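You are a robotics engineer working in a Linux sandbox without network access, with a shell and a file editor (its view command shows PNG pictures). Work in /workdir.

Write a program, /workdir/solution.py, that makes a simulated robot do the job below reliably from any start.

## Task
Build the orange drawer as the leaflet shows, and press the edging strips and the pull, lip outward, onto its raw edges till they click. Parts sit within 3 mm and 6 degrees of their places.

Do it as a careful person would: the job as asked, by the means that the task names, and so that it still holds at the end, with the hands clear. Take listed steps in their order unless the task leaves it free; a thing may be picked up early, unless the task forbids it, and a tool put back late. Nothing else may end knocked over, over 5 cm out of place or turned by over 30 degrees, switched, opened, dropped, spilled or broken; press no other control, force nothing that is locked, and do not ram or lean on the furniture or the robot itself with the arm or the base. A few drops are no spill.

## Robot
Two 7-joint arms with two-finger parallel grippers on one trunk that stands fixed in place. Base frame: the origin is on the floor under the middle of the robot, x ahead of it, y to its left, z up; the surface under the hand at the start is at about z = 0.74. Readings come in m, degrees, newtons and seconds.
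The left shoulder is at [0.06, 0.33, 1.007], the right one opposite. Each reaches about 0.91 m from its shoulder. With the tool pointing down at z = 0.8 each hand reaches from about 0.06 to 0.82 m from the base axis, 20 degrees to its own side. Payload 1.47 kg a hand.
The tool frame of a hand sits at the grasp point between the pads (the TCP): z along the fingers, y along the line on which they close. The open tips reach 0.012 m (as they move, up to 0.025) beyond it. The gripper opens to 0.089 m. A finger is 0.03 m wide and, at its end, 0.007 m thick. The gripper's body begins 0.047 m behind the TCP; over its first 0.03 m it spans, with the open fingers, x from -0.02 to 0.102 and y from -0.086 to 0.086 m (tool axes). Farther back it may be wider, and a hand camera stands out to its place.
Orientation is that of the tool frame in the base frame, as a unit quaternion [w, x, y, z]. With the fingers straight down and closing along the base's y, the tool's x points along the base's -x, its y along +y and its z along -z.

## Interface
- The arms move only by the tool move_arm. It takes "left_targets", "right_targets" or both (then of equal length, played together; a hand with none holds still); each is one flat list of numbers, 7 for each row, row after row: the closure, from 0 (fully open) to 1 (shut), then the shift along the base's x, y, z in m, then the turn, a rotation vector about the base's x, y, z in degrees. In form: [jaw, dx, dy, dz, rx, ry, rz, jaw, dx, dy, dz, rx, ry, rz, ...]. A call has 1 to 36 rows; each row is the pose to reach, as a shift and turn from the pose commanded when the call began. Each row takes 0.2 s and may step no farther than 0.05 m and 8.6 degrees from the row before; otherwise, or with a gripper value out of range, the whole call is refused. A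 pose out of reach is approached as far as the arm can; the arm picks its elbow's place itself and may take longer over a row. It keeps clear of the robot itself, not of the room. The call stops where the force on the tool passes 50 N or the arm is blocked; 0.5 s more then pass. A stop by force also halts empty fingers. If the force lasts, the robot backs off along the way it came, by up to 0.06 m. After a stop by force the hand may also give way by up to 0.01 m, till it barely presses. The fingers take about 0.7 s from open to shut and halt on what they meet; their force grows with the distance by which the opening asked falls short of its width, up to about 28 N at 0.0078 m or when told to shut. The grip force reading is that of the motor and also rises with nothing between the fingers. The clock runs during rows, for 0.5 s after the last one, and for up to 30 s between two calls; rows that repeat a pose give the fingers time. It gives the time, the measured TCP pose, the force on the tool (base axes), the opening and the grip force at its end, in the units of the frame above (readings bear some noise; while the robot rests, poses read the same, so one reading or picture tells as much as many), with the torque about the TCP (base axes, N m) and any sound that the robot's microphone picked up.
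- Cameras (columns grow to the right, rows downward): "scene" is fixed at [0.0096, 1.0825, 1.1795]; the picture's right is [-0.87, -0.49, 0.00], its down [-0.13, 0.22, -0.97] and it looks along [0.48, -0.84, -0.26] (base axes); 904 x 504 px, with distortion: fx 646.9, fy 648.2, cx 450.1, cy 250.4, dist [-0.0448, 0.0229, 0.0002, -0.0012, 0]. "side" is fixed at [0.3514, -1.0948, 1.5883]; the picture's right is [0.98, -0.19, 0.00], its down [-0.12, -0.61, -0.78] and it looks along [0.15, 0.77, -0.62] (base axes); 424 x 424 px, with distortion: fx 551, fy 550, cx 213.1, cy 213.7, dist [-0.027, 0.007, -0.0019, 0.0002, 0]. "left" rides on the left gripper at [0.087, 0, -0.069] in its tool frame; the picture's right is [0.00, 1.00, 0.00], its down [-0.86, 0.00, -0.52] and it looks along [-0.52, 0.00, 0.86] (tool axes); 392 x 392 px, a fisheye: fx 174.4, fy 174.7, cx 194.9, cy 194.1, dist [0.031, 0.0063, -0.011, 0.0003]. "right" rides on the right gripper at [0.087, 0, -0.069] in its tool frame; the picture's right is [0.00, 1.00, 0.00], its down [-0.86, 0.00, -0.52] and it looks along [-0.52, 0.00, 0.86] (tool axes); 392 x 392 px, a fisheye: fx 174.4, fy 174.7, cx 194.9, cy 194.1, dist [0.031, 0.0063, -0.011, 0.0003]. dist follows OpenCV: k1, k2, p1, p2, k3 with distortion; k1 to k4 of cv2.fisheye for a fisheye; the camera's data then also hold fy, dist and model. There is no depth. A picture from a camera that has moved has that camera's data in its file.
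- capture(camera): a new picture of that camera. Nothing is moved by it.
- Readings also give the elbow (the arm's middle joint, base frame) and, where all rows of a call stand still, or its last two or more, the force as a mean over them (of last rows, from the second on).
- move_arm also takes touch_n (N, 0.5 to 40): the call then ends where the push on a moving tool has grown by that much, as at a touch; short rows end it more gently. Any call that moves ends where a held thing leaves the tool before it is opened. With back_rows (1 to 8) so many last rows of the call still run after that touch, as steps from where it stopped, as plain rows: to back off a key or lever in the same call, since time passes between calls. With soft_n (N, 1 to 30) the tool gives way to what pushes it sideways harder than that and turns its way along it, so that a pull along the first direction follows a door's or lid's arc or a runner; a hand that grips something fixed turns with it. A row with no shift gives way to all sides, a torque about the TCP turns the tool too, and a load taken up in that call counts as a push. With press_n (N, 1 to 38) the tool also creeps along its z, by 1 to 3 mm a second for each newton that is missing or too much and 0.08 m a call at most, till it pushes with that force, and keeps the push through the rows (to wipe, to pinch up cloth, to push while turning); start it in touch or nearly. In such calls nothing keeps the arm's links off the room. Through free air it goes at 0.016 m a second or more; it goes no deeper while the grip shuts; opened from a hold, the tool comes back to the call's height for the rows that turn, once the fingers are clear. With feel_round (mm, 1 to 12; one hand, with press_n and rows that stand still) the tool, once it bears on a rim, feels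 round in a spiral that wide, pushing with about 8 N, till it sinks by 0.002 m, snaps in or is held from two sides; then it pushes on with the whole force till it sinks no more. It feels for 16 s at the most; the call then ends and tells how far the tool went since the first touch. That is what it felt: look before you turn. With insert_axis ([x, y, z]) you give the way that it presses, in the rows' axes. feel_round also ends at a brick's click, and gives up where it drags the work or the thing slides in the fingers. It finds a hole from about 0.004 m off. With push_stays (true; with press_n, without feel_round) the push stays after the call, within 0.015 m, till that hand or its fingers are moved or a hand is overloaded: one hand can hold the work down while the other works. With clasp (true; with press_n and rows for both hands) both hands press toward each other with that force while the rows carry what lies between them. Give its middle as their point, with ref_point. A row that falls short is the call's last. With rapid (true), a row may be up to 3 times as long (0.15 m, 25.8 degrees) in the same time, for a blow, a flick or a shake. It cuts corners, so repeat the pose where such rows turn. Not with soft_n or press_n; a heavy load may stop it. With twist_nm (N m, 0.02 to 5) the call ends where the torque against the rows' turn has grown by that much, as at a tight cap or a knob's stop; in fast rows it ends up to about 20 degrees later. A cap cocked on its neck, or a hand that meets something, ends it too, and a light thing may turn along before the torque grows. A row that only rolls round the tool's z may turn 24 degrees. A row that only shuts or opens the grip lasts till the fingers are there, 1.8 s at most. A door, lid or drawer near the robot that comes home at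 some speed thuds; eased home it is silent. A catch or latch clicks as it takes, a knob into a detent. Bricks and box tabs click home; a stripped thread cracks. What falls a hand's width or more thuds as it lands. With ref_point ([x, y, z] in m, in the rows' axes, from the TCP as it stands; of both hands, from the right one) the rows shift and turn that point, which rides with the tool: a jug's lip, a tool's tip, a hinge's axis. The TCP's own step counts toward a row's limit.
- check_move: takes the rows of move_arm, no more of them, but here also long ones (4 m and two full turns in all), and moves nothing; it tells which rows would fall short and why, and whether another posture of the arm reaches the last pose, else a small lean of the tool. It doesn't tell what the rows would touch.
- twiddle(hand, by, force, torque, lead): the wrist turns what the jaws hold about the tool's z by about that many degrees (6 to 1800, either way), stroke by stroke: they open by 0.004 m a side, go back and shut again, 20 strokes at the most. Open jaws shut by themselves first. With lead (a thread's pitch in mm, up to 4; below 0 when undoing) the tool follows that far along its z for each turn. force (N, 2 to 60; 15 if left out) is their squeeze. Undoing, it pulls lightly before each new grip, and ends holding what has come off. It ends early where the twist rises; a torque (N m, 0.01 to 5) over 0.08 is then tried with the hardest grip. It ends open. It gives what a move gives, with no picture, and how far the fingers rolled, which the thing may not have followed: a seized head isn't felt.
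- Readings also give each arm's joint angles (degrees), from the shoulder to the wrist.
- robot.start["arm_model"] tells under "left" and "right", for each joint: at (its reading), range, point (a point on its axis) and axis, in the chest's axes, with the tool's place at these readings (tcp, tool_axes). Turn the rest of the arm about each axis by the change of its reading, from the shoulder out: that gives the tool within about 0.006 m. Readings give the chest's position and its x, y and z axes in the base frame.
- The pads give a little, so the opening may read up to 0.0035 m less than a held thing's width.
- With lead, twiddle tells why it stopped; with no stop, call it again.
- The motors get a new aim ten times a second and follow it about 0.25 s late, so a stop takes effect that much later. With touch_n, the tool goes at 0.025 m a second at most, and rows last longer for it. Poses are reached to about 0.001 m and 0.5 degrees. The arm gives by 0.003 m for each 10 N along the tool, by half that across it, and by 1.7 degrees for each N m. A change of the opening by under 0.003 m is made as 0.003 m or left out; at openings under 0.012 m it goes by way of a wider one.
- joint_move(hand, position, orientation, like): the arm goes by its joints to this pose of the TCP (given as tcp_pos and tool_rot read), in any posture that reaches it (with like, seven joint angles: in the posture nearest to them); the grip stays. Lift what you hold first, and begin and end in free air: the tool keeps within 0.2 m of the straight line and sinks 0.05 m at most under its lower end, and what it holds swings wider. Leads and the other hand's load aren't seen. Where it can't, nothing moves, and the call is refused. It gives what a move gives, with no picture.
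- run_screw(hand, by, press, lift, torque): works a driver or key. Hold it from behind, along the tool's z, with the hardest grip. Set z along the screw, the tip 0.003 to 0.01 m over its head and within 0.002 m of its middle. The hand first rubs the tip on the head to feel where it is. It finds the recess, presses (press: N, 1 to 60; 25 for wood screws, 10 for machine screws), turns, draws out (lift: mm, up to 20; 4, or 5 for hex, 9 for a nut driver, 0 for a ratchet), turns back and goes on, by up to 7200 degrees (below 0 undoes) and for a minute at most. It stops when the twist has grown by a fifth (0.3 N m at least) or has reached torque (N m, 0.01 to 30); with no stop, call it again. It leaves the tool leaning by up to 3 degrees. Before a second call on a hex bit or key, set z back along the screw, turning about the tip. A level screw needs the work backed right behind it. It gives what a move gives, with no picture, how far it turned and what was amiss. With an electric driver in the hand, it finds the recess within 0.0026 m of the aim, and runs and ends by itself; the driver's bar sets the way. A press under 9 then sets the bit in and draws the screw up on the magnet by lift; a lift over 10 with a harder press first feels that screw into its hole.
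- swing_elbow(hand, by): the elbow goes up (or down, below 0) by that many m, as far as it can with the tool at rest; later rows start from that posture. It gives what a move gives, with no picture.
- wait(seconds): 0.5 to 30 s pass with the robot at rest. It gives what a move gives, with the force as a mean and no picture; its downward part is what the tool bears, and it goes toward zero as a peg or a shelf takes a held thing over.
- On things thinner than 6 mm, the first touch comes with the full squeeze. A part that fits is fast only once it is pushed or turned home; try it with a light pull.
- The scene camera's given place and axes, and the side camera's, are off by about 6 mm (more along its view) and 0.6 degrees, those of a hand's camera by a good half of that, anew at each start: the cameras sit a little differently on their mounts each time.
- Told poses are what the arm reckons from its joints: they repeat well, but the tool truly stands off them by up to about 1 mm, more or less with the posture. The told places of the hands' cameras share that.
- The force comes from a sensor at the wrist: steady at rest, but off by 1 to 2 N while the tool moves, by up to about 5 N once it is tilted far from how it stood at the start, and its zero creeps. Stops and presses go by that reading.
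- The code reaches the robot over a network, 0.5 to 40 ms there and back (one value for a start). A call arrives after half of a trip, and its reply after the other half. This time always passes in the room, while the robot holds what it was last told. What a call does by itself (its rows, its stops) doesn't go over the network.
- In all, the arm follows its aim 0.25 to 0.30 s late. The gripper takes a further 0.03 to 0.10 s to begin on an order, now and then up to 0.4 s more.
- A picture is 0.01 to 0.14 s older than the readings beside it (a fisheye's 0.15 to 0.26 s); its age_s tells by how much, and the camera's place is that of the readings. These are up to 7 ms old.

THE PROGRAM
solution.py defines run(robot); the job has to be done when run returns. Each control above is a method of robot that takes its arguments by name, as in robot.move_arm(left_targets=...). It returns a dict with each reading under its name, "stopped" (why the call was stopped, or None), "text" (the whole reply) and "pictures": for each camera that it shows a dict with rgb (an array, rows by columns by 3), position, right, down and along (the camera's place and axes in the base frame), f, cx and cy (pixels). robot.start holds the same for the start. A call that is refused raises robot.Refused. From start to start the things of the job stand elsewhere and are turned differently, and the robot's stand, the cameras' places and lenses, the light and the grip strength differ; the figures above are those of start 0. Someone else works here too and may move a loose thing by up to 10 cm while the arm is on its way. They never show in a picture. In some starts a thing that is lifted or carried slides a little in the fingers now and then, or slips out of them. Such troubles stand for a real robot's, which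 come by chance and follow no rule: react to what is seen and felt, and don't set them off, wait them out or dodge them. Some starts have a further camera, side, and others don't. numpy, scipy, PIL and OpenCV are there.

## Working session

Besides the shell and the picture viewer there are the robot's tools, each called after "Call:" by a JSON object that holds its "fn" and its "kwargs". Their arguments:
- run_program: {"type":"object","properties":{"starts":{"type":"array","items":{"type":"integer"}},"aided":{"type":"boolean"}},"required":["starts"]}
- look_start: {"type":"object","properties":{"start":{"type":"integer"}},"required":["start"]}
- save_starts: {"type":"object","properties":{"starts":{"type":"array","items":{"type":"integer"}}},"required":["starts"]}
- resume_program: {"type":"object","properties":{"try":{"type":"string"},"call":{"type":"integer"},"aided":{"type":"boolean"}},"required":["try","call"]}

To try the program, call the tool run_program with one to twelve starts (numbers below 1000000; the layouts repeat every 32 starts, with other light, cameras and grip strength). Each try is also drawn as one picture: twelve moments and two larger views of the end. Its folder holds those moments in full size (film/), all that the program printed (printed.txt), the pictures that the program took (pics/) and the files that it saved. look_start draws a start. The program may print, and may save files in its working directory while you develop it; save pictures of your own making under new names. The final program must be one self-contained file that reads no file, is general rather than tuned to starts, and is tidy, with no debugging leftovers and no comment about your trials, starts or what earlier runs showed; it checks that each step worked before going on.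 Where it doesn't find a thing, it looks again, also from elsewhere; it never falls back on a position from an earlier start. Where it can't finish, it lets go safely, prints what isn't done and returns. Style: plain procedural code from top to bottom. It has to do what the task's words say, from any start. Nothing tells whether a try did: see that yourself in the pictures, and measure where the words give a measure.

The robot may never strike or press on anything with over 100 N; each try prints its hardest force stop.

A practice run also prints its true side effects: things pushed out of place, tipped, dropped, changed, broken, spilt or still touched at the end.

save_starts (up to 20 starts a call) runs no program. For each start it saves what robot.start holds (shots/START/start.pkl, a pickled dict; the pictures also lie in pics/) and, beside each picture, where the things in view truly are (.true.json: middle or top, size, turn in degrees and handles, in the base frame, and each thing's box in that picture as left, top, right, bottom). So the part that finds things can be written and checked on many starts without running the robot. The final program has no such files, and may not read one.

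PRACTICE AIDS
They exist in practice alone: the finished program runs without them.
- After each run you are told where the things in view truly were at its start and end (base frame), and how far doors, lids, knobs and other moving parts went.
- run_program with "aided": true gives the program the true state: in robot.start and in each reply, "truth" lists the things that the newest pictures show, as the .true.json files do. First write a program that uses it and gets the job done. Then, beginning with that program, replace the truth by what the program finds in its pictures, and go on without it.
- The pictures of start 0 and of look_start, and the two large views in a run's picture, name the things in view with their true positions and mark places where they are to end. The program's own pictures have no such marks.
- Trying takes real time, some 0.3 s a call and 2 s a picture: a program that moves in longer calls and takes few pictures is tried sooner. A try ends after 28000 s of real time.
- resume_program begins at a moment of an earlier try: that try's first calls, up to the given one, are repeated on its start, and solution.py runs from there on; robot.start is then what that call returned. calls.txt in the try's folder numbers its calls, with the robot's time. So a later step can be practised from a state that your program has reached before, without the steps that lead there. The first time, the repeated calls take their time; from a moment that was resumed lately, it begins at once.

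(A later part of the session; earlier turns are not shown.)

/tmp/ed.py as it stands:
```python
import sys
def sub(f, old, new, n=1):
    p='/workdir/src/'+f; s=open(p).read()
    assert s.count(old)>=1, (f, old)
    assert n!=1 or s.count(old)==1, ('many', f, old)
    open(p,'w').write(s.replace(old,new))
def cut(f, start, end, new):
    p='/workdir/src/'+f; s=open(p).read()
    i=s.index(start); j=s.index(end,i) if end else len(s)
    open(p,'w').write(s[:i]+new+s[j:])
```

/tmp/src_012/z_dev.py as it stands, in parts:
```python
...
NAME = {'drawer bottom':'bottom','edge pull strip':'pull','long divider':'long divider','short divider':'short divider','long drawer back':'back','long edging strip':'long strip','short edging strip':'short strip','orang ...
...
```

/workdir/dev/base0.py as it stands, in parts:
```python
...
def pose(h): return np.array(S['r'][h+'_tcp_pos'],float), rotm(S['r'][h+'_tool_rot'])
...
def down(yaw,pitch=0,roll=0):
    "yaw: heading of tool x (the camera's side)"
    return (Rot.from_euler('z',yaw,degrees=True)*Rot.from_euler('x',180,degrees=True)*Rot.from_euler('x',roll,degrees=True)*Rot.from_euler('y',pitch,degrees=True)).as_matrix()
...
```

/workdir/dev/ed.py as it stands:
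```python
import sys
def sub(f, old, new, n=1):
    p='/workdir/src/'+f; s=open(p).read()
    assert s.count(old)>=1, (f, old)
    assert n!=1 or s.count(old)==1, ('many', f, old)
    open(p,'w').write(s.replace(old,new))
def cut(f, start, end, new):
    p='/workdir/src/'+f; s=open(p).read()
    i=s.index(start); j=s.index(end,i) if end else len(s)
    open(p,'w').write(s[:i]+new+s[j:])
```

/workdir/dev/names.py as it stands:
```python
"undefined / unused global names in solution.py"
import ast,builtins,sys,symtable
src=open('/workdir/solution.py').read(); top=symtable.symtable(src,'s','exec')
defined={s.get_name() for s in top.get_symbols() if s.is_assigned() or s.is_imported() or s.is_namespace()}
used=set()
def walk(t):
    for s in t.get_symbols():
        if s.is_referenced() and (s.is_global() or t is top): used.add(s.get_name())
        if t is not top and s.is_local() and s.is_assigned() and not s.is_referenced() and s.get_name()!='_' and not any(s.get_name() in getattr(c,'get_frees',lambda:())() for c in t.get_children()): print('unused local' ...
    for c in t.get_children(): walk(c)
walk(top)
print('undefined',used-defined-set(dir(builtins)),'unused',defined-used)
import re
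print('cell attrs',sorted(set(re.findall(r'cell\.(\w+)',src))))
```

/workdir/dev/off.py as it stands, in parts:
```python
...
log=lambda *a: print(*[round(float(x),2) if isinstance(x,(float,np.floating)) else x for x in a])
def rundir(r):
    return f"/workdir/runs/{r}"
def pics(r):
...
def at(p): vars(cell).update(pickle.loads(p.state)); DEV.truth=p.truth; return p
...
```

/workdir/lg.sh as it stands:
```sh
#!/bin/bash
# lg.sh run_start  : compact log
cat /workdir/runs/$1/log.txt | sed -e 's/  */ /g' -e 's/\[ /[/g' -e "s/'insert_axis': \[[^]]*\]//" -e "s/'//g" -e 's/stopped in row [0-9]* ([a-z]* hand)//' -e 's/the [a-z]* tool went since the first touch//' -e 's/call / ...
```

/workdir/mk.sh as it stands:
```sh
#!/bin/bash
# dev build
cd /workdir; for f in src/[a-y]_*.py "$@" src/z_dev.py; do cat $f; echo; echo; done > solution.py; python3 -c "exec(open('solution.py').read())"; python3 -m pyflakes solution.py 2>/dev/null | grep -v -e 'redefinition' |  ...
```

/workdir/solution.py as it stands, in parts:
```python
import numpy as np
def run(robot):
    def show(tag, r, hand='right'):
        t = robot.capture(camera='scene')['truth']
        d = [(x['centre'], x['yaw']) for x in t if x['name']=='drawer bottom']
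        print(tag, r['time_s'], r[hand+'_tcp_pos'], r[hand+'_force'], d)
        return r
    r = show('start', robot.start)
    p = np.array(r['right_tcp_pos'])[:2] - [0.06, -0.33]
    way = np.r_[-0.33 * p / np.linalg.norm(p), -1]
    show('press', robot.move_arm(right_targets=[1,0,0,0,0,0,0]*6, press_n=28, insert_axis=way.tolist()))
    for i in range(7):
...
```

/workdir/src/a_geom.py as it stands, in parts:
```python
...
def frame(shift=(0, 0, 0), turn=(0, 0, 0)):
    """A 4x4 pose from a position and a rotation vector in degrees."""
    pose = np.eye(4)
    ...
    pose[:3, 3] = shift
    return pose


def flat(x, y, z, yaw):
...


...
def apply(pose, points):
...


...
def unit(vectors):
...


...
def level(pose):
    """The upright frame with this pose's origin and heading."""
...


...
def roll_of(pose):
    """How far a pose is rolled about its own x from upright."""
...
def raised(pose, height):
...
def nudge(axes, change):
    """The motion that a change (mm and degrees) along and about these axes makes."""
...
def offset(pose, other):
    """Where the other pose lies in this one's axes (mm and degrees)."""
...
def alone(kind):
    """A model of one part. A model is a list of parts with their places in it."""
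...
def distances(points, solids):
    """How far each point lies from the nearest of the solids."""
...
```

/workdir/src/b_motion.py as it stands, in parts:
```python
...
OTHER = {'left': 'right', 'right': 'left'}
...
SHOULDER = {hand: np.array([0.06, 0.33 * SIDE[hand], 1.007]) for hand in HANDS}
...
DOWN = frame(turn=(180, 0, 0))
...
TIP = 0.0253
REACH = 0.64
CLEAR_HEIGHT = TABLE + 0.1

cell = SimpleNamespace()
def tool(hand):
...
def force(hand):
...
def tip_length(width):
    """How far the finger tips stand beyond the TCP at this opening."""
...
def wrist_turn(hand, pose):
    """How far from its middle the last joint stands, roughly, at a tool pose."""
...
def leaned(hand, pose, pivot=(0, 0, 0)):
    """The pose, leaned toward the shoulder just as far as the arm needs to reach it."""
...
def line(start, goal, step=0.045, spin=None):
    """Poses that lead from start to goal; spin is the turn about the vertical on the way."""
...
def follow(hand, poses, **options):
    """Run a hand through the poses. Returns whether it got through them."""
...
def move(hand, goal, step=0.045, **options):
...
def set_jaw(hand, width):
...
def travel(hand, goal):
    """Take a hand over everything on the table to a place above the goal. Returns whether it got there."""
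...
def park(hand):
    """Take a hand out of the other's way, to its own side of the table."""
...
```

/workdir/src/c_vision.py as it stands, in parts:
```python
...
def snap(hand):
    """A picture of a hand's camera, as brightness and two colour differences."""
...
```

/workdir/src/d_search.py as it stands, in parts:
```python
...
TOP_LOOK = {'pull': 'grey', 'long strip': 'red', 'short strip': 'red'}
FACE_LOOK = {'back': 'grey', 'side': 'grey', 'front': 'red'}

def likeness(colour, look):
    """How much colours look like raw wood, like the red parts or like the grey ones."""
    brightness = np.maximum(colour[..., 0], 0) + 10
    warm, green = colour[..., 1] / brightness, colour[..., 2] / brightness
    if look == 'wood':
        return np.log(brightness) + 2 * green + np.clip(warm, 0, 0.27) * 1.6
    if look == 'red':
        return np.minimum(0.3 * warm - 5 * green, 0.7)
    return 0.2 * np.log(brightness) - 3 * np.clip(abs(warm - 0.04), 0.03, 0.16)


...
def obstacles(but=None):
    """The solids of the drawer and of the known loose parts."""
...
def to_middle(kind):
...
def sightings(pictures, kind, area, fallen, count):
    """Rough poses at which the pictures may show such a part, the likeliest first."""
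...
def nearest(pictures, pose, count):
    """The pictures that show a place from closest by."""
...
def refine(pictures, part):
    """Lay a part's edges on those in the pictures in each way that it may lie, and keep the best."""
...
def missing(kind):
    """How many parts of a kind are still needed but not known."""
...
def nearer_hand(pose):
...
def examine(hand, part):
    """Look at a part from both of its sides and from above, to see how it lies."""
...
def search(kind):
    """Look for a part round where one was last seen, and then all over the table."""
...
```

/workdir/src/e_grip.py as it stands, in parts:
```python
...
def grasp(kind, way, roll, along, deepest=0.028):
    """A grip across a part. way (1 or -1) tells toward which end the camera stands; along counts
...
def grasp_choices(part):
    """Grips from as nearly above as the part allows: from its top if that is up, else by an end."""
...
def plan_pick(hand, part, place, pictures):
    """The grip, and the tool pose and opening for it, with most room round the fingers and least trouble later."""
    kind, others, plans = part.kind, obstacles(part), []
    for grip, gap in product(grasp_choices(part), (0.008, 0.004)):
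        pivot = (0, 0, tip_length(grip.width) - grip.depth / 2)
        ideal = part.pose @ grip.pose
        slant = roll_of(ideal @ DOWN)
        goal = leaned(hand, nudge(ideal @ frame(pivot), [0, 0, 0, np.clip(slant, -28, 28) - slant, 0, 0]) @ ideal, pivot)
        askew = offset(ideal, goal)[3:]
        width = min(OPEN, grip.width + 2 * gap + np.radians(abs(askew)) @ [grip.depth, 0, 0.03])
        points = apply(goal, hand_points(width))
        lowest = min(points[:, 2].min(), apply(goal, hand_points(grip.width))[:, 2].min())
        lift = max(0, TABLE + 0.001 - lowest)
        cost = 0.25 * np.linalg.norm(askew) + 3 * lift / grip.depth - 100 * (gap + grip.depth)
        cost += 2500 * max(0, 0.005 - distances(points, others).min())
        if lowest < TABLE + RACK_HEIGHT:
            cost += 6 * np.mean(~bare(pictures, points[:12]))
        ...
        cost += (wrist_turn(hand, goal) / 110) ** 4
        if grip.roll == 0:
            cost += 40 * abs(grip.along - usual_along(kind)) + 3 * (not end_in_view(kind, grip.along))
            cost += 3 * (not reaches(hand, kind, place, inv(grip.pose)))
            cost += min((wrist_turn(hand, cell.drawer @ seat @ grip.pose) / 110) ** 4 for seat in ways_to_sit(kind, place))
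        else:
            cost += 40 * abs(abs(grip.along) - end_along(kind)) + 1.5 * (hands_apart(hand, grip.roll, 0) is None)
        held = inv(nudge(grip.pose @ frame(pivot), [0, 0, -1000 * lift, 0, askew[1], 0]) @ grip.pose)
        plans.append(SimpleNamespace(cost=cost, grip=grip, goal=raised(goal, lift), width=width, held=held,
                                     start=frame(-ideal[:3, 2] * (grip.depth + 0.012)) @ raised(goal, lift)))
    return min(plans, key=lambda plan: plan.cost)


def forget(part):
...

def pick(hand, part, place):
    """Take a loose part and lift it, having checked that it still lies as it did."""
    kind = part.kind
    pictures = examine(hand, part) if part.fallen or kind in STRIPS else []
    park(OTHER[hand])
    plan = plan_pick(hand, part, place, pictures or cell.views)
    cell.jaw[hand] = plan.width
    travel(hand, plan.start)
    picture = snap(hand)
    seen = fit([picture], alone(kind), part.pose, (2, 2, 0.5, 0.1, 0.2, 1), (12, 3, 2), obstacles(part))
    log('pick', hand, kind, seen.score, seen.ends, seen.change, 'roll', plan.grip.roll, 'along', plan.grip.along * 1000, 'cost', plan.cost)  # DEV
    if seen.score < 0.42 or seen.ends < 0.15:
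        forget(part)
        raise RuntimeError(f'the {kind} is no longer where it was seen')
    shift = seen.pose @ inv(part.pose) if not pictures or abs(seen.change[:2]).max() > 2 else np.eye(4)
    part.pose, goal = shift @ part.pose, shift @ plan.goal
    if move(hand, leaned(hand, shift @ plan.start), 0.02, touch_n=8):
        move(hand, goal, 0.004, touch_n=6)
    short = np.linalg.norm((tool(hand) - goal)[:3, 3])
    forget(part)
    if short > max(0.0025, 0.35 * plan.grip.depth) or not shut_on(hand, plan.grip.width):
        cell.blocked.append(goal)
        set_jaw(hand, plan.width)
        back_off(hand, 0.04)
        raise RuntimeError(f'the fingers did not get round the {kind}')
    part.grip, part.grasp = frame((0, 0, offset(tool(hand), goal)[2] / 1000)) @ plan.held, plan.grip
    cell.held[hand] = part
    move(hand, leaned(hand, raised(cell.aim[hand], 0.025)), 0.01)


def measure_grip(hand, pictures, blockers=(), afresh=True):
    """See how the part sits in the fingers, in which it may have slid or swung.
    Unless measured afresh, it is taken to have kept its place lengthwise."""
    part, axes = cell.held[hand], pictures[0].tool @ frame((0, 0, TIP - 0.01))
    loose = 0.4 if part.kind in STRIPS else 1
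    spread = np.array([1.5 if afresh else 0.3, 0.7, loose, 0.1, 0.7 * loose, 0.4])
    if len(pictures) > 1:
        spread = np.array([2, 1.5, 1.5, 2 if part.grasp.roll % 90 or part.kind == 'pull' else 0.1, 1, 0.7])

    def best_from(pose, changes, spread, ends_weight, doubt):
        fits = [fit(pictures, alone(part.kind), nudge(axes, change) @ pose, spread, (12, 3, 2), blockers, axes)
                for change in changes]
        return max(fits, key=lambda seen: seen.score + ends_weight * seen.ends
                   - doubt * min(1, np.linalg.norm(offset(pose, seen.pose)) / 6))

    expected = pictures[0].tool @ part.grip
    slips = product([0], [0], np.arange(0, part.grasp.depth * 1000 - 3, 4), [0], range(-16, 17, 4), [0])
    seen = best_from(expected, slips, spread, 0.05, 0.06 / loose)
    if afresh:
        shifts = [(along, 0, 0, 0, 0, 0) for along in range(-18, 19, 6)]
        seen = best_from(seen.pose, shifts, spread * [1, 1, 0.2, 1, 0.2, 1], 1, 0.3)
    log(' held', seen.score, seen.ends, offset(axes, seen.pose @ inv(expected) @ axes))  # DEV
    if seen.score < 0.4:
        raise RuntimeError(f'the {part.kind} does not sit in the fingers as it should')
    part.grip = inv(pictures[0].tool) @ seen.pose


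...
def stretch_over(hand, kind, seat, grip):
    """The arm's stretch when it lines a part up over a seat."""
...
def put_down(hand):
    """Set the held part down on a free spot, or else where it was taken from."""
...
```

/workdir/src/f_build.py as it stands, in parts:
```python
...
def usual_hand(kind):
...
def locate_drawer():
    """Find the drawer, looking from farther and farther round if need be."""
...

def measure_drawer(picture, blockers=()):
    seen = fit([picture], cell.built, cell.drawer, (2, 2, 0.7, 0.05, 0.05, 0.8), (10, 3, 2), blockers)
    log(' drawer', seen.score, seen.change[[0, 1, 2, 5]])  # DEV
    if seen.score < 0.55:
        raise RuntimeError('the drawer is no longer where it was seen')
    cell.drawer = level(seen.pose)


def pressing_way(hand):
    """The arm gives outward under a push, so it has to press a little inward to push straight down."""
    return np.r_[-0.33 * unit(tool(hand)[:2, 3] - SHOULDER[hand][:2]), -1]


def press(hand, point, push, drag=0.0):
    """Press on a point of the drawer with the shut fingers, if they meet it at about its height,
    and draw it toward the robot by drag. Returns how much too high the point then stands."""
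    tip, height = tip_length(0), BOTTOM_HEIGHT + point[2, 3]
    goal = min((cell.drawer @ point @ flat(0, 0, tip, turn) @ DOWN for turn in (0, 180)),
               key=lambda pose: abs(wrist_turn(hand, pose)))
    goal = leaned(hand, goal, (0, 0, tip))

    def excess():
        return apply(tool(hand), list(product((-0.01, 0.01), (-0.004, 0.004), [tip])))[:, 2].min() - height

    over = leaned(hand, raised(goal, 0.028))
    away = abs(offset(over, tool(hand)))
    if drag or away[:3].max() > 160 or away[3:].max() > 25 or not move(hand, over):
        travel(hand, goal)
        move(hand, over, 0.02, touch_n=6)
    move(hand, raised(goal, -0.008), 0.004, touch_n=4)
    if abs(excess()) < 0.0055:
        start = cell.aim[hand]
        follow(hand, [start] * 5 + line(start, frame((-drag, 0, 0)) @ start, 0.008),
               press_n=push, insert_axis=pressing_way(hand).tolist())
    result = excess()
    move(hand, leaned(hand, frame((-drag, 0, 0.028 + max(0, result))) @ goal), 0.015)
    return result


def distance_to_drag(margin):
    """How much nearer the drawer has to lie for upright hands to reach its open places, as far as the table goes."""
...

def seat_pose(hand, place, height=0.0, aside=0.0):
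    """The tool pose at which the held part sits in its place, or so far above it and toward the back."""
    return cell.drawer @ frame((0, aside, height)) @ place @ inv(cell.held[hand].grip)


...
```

```bash
cd /workdir/dev && export OMP_NUM_THREADS=1 && cat ../runs/01[34]_*/log.txt | grep -E "\] pick " | sed -e 's/.*pick [a-z]* //' -e 's/\[.*//' | awk '{print $(NF-1)+0.3*$NF, $0}' | sort -n | head -5; cat ../runs/014_*/log.txt | grep -E "\]  held " | awk '{print $4+0.3*$5, $4, $5}' | sort -n | head -7 | tr '\n' ';'; python3 - <<'E'
from ed import *
cut('f_build.py', 'def measure_drawer', 'def seat_pose', '''def measure_drawer(picture, blockers=()):
    """See just where the drawer lies, which slides easily."""
    shifts = product((0, -0.008, 0.008, -0.016, 0.016), repeat=2)
    fits = [fit([picture], cell.built, cell.drawer @ frame((x, y, 0)), (2, 2, 0.7, 0.05, 0.05, 0.8), (10, 3, 2), blockers)
            for x, y in shifts]
    seen = max(fits, key=lambda seen: seen.weakest + 0.05 * (seen is fits[0]))
    log(' drawer', seen.score, seen.weakest, offset(cell.drawer, seen.pose)[[0, 1, 2, 5]])  # DEV
    if seen.weakest < 0.57:
        raise RuntimeError('the drawer is no longer where it was seen')
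    cell.drawer = level(seen.pose)


def pressing_way(hand):
    """The arm gives outward under a push, so it has to press a little inward to push straight down."""
    return np.r_[-0.33 * unit(tool(hand)[:2, 3] - SHOULDER[hand][:2]), -1]


def poise(hand, point):
    """Bring the shut fingers just over a point of the drawer. Returns the tool pose at which they touch it."""
    tip = tip_length(0)
    goal = min((cell.drawer @ point @ flat(0, 0, tip, turn) @ DOWN for turn in (0, 180)),
               key=lambda pose: abs(wrist_turn(hand, pose)))
    goal = leaned(hand, goal, (0, 0, tip))
    over = leaned(hand, raised(goal, 0.028))
    if (abs(offset(over, tool(hand))) > (160, 25, 35, 25, 25, 25)).any() or not move(hand, over):
        travel(hand, goal)
        move(hand, over, 0.02, touch_n=6)
    return goal


def press(hand, point, push, drag=0.0):
    """Press on a point of the drawer with the shut fingers, if they meet it at about its height,
    and draw it toward the robot by drag. Returns how much too high the point then stands."""
    def excess():
        tips = apply(tool(hand), list(product((-0.01, 0.01), (-0.004, 0.004), [tip_length(0)])))
        return tips[:, 2].min() - BOTTOM_HEIGHT - point[2, 3]

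    move(hand, raised(poise(hand, point), -0.008), 0.004, touch_n=4)
    way, start = pressing_way(hand), cell.aim[hand]
    if abs(excess()) < 0.0055:
        follow(hand, [start] * 5 + line(start, frame((-drag, 0, 0)) @ start, 0.008), press_n=push, insert_axis=way.tolist())
    result = excess()
    eased = frame(-way * GIVE * force(hand)[2]) @ cell.aim[hand]
    clear = leaned(hand, raised(eased, 0.03))
    follow(hand, line(cell.aim[hand], eased, 0.008) + [eased] + line(eased, clear, 0.015))
    cell.aim[hand] = tool(hand)
    return result


def distance_to_drag(margin):
    """How much nearer the drawer has to lie for upright hands to reach its open places, as far as the
    table goes; below 0 where it stands out over the table's edge."""
    room = apply(cell.drawer, DOWELS)[:, 0].min() - cell.table_edge
    if room < -0.005:
        return room - 0.02
    shift = 0
    while shift < room - 0.025 + margin and any(
            stretch_over(usual_hand(kind), kind, frame((-shift, 0, 0)) @ cell.drawer @ place,
                         inv(grasp(kind, 1, 0, 0).pose)) > REACH - margin for kind, place in cell.to_do):
        shift += 0.005
    return shift


def clear_lane(shift):
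    """Set aside the parts that lie in the drawer's way, or so near its place that no hand could get at them later."""
    for kind, _ in cell.to_do:
        if shift and missing(kind):
            search(kind)
    lane = [(frame((-way, 0, 0)) @ cell.drawer, [box(212, 172, 80, -20)]) for way in np.linspace(0, shift, 12)]
    for part in list(cell.loose):
        spine = apply(part.pose, np.linspace(-0.5, 0.5, 11)[:, None] * [SIZE[part.kind][0], 0, 0])
        in_the_way = shift and distances(spine, lane).min() < 0.016
        if in_the_way or distances(spine, lane[-1:])[5] < (0.045 if part.kind in STRIPS else 0.028):
            hand = usual_hand(part.kind)
            pick(hand, part, dict(STEPS)[part.kind][0])
            measure_grip(hand, [snap(hand)])
            put_down(hand)


def bring_near():
    """Draw the drawer within reach if it is not, having cleared its way."""
    shift = distance_to_drag(0) and distance_to_drag(0.015)
    if shift or len(cell.built) == 1:
        clear_lane(shift)
    if not shift:
        return
    hand = nearer_hand(cell.drawer)
    log('DRAG', shift * 1000, hand, 'edge', cell.table_edge * 1000)  # DEV
    park(OTHER[hand])
    set_jaw(hand, 0)
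    middle = max((place for kind, place in cell.built if kind == 'bottom' or kind in DIVIDERS), key=lambda place: place[2, 3])
    poise(hand, middle)
    measure_drawer(snap(hand))
    press(hand, middle, 25, shift)
    cell.drawer = frame((-shift, 0, 0)) @ cell.drawer
    locate_drawer()
    if distance_to_drag(0):
        raise RuntimeError('the drawer did not come along')


''')
sub('b_motion.py', 'REACH = 0.64\n', 'REACH = 0.64\nGIVE = 0.00075\n')
cut('e_grip.py', 'def pick(hand', "    short = np.linalg", '''def check_place(hand, part, tolerance):
    """Check that a part still lies as it did, and note its place anew if that is off by over tolerance (mm)."""
    seen = fit([snap(hand)], alone(part.kind), part.pose, (2, 2, 0.5, 0.1, 0.2, 1), (12, 3, 2), obstacles(part))
    log(' checked', seen.score, seen.ends, seen.change)  # DEV
    if seen.score + 0.3 * seen.ends < 0.46 or seen.ends < 0.1 and seen.score < 0.6:
        forget(part)
        raise RuntimeError(f'the {part.kind} is no longer where it was seen')
    if abs(seen.change[:2]).max() > tolerance:
        part.pose = seen.pose


def pick(hand, part, place):
    """Take a loose part and lift it."""
    kind = part.kind
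    pictures = examine(hand, part) if part.fallen or kind in STRIPS else []
    park(OTHER[hand])
    plan = plan_pick(hand, part, place, pictures or cell.views)
    log('pick', hand, kind, 'roll', plan.grip.roll, 'along', plan.grip.along * 1000, 'cost', plan.cost)  # DEV
    cell.jaw[hand] = plan.width
    travel(hand, part.pose @ plan.start)
    check_place(hand, part, 2 if pictures else 0)
    if move(hand, leaned(hand, part.pose @ plan.start), 0.02, touch_n=8):
        check_place(hand, part, 2)
        move(hand, part.pose @ plan.goal, 0.004, touch_n=6)
    goal = part.pose @ plan.goal
''')
sub('e_grip.py', '''        plans.append(SimpleNamespace(cost=cost, grip=grip, goal=raised(goal, lift), width=width, held=held,
                                     start=frame(-ideal[:3, 2] * (grip.depth + 0.012)) @ raised(goal, lift)))
''', '''        goal = inv(part.pose) @ raised(goal, lift)
        plans.append(SimpleNamespace(cost=cost, grip=grip, goal=goal, width=width, held=held,
                                     start=frame(-grip.pose[:3, 2] * (grip.depth + 0.012)) @ goal))
''')
sub('e_grip.py', '''    """The grip, and the tool pose and opening for it, with most room round the fingers and least trouble later."""
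''', '''    """The grip with most room round the fingers and least trouble later, with the opening and
    the tool poses for it in the part's frame."""
''')
sub('e_grip.py', 'for grip, gap in product(grasp_choices(part), (0.008, 0.004)):', 'for grip, gap, tilt in product(grasp_choices(part), (0.008, 0.004), (0, -14, 14)):')
sub('e_grip.py', '''        goal = leaned(hand, nudge(ideal @ frame(pivot), [0, 0, 0, np.clip(slant, -28, 28) - slant, 0, 0]) @ ideal, pivot)
''', '''        tilt += np.clip(slant, -28, 28) - slant
        goal = leaned(hand, nudge(ideal @ frame(pivot), [0, 0, 0, tilt, 0, 0]) @ ideal, pivot)
''')
sub('e_grip.py', "    if seen.score < 0.4:\n", "    if seen.score + 0.3 * seen.ends < 0.46:\n")
E
../lg.sh 014_start37 | grep -E "found side|examined" | head -5 | cut -c1-330; python3 v1.py 620 014_37:52 014_37:53 014_37:55
```

```text
0.01 long divider 0.01 0.0 
0.117 side 0.09 0.09 
0.153 side 0.12 0.11 
0.188 long divider 0.14 0.16 
0.273 side 0.24 0.11 
0.542 0.32 0.74;0.577 0.37 0.69;0.618 0.39 0.76;0.648 0.42 0.76;0.665 0.44 0.75;0.665 0.44 0.75;0.688 0.46 0.76;[58 p26] found side +50/76/64(570,365,795 r-0 m34) +35/81/73(877,364,791 r0 m34) -29/35/29 -27/36/21
[68 p31] examined short strip 0.68 0.71 roll 0.55 margin 32
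[198 p56] found side -25/54/22(697,261,867 r-2 m0) -23/23/31(477,130,839 r89 m0) -21/43/33(574,-211,738 r178 m1) -19/60/41(539,140,813 r-150 m0) -19/49/37(698,-209,797 r-91 m1) -19/44/45(517,-218,791 r95 m0) -30/34/29(576,15,762 r-178 m2)
[208 p61] examined side 0.35 0.18 roll 136.38 margin 8
[218 p66] examined side 0.22 0.09 roll 148.44 margin 4
```

View /workdir/v/a.png

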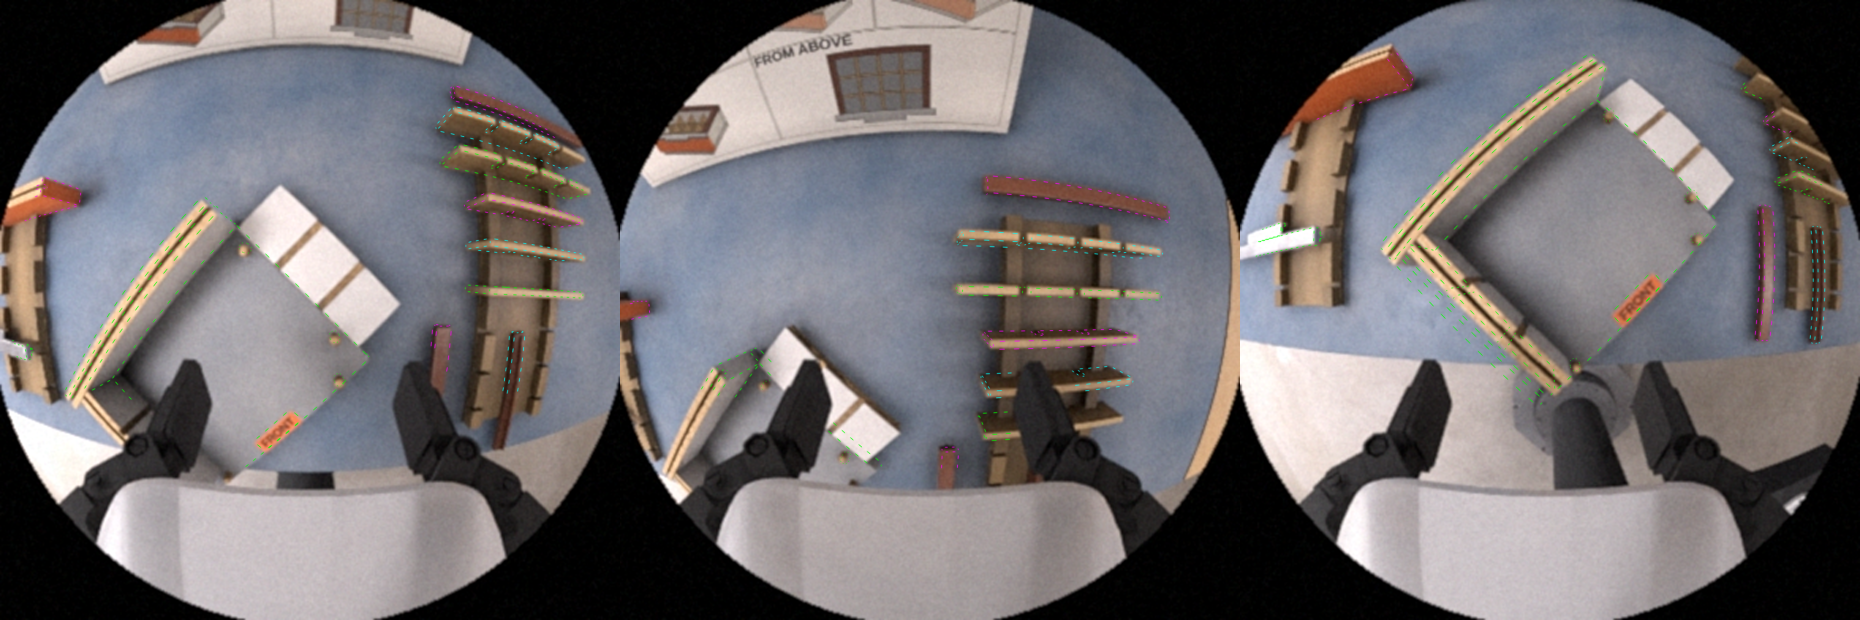

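```bash
cd /workdir/dev && export OMP_NUM_THREADS=1 && python3 - <<'E'
from ed import *
sub('d_search.py', "FACE_LOOK = {'back': 'grey', 'side': 'grey', 'front': 'red'}", "FACE_LOOK = {'back': 'white', 'side': 'white', 'front': 'red'}")
sub('d_search.py', "like the red parts or like the grey ones.", "or like the red, white or grey parts.")
sub('d_search.py', "    return 0.2 * np.log(brightness) - 3", "    return (1 if look == 'white' else 0.2) * np.log(brightness) - 3")
E
cat > s4.py <<'E'
"replay the stray searches of a run: s4.py 014_37[:pic]"
from off import *
import re
for a in sys.argv[1:]:
    r=a.split(':')[0].replace('_','_start'); P=pics(r); L=open(rundir(r)+'/log.txt').read()
    ev=[(int(i),k) for i,k in re.findall(r'p(\d+)\] found ([a-z ]+?) [-+]',L) if int(i)>30]
    ev=[e for e in ev if e[0]==int(a.split(':')[1])] if ':' in a else ev[:1]
    for i,kind in ev:
        at(P[i]); last=cell.last_seen[kind]; Q=P[i-4:i+1]; t=time.time()
        C=sightings(Q,kind,last[:2,3]+[[-.26],[.26]],True,6)
        for c in C: refine(nearest(Q,c.pose,5),c)
        T=[np.array(x['centre']) for q in Q for x in q.truth if NAME.get(x['name'])==kind]
        C.sort(key=lambda c:-c.score-.3*c.ends-.5*c.contrast)
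        print(a,i,kind,'%.0fs'%(time.time()-t),' '.join('%.0f/%.0f/%.0f(r%.0f d%.0f)'%(c.contrast*100,c.score*100,c.ends*100,roll_of(c.pose),min([np.linalg.norm((c.pose@to_middle(kind))[:3,3]-x) for x in T]+[.999])*1000) for c in C[:4]))
E
(python3 s4.py 014_37 013_39 013_19 013_60 & python3 s4.py 014_60 013_32 013_42 014_32; wait); cd ..; grep -h -B3 "no longer" runs/013_*/log.txt | grep -E "pick|examined" | cut -c1-100
```

```text
014_60 68 long divider 4s 57/87/71(r-91 d1) 44/86/73(r-91 d1) 40/64/29(r2 d34) 32/34/16(r151 d256)
013_32 46 side 5s 30/71/36(r0 d6) 18/68/48(r-135 d327) 32/48/42(r43 d126) 17/51/35(r5 d315)
014_32 45 side 5s 19/61/42(r96 d336) 44/42/43(r-0 d29) 36/42/32(r90 d314) 16/43/52(r19 d99)
014_37 56 side 7s 40/77/66(r-91 d1) 39/77/66(r-91 d1) 37/78/66(r-90 d1) 34/77/68(r-91 d1)
013_39 35 back 3s 37/83/60(r0 d1) 27/47/16(r-6 d165) 22/37/33(r93 d227) 23/36/16(r89 d227)
013_19 65 long divider 4s 27/62/51(r-1 d1) 26/40/46(r-92 d215) 28/45/20(r-0 d221) 30/35/31(r170 d20)
013_60 57 long divider 3s 19/68/57(r151 d275) 21/64/48(r-38 d277) 23/68/30(r-179 d17) 22/58/39(r19 d63)
[434 p119]  examined short divider 0.37 0.17 roll -5.65 margin 5
[436 p120] pick right short divider 0.38 0.48 [-1.17 -0.06  0.37  0.02  0.08  0.49] roll 0 along 0 c
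[462 p133]  examined short divider 0.33 0.02 roll -1.05 margin 11
[464 p134] pick right short divider 0.35 0.13 [-2.27 -0.79 -0.05 -0.   -0.01 -0.53] roll 0 along 0 c
[490 p147]  examined short divider 0.3 0.12 roll 2.01 margin 1
[492 p148] pick right short divider 0.33 0.34 [-2.37 -4.35 -0.16 -0.05 -0.02 -0.19] roll 0 along 0 c
[557 p175]  examined short divider 0.4 0.28 roll 29.54 margin 4
[559 p176] pick right short divider 0.41 0.33 [-2.65  5.36  0.15  0.01  0.06  0.3 ] roll 0 along 0 c
[293 p71]  examined long divider 0.24 0.19 roll 3.65 margin 0
[295 p72] pick right long divider 0.01 0.0 [ 1.44 -4.54 -0.06 -0.   -0.01  0.44] roll 0 along -18.0 
[323 p85]  examined long divider 0.42 0.21 roll 176.01 margin 15
[325 p86] pick right long divider 0.38 0.34 [-0.55 -2.29  0.02  0.01 -0.02 -0.39] roll -180 along 75
[217 p69]  examined side 0.22 0.16 roll 127.52 margin 11
[219 p70] pick left side 0.09 0.09 [ 2.04 -6.53 -0.01  0.01 -0.01 -2.17] roll 90 along 54.5 cost 3.4
[247 p83]  examined side 0.32 0.14 roll 143.18 margin 11
[249 p84] pick left side 0.36 0.22 [-0.85  1.77  0.26 -0.06  0.07  0.34] roll -180 along 54.5 cost 1
[277 p97]  examined side 0.26 0.26 roll 128.31 margin 2
[279 p98] pick left side 0.24 0.11 [-1.69 -3.98 -0.07 -0.   -0.01  0.43] roll 90 along 54.5 cost 9.2
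[307 p111]  examined side 0.2 0.18 roll 128.64 margin 6
[309 p112] pick left side 0.12 0.11 [ 0.25  1.71  0.13  0.    0.01 -0.28] roll -90 along 54.5 cost 1
[278 p76]  examined long divider 0.32 0.27 roll 170.02 margin 4
[280 p77] pick right long divider 0.56 0.11 [ 0.05  0.93 -0.43  0.04  0.01 -0.29] roll -180 along -7
[307 p90]  examined long divider 0.45 0.56 roll 144.97 margin 4
[309 p91] pick left long divider 0.14 0.16 [ 1.75 -6.05  0.31 -0.01  0.04  1.17] roll 180 along 75.0
[338 p104]  examined long divider 0.39 0.14 roll -143.08 margin 9
[340 p105] pick right long divider 0.43 0.01 [ 3.41 -0.92 -0.51 -0.07  0.01 -0.04] roll 180 along -7
[392 p130]  examined long divider 0.41 0.25 roll -121.1 margin 7
[394 p131] pick right long divider 0.41 0.38 [-2.58  1.45  0.6  -0.01  0.2  -0.24] roll 90 along 75.
```

```bash
cd /workdir && ./mk.sh && python3 dev/names.py | tail -2 | head -1
```

```text
undefined set() unused {'find_edges', '_', 'log_truth'}
```

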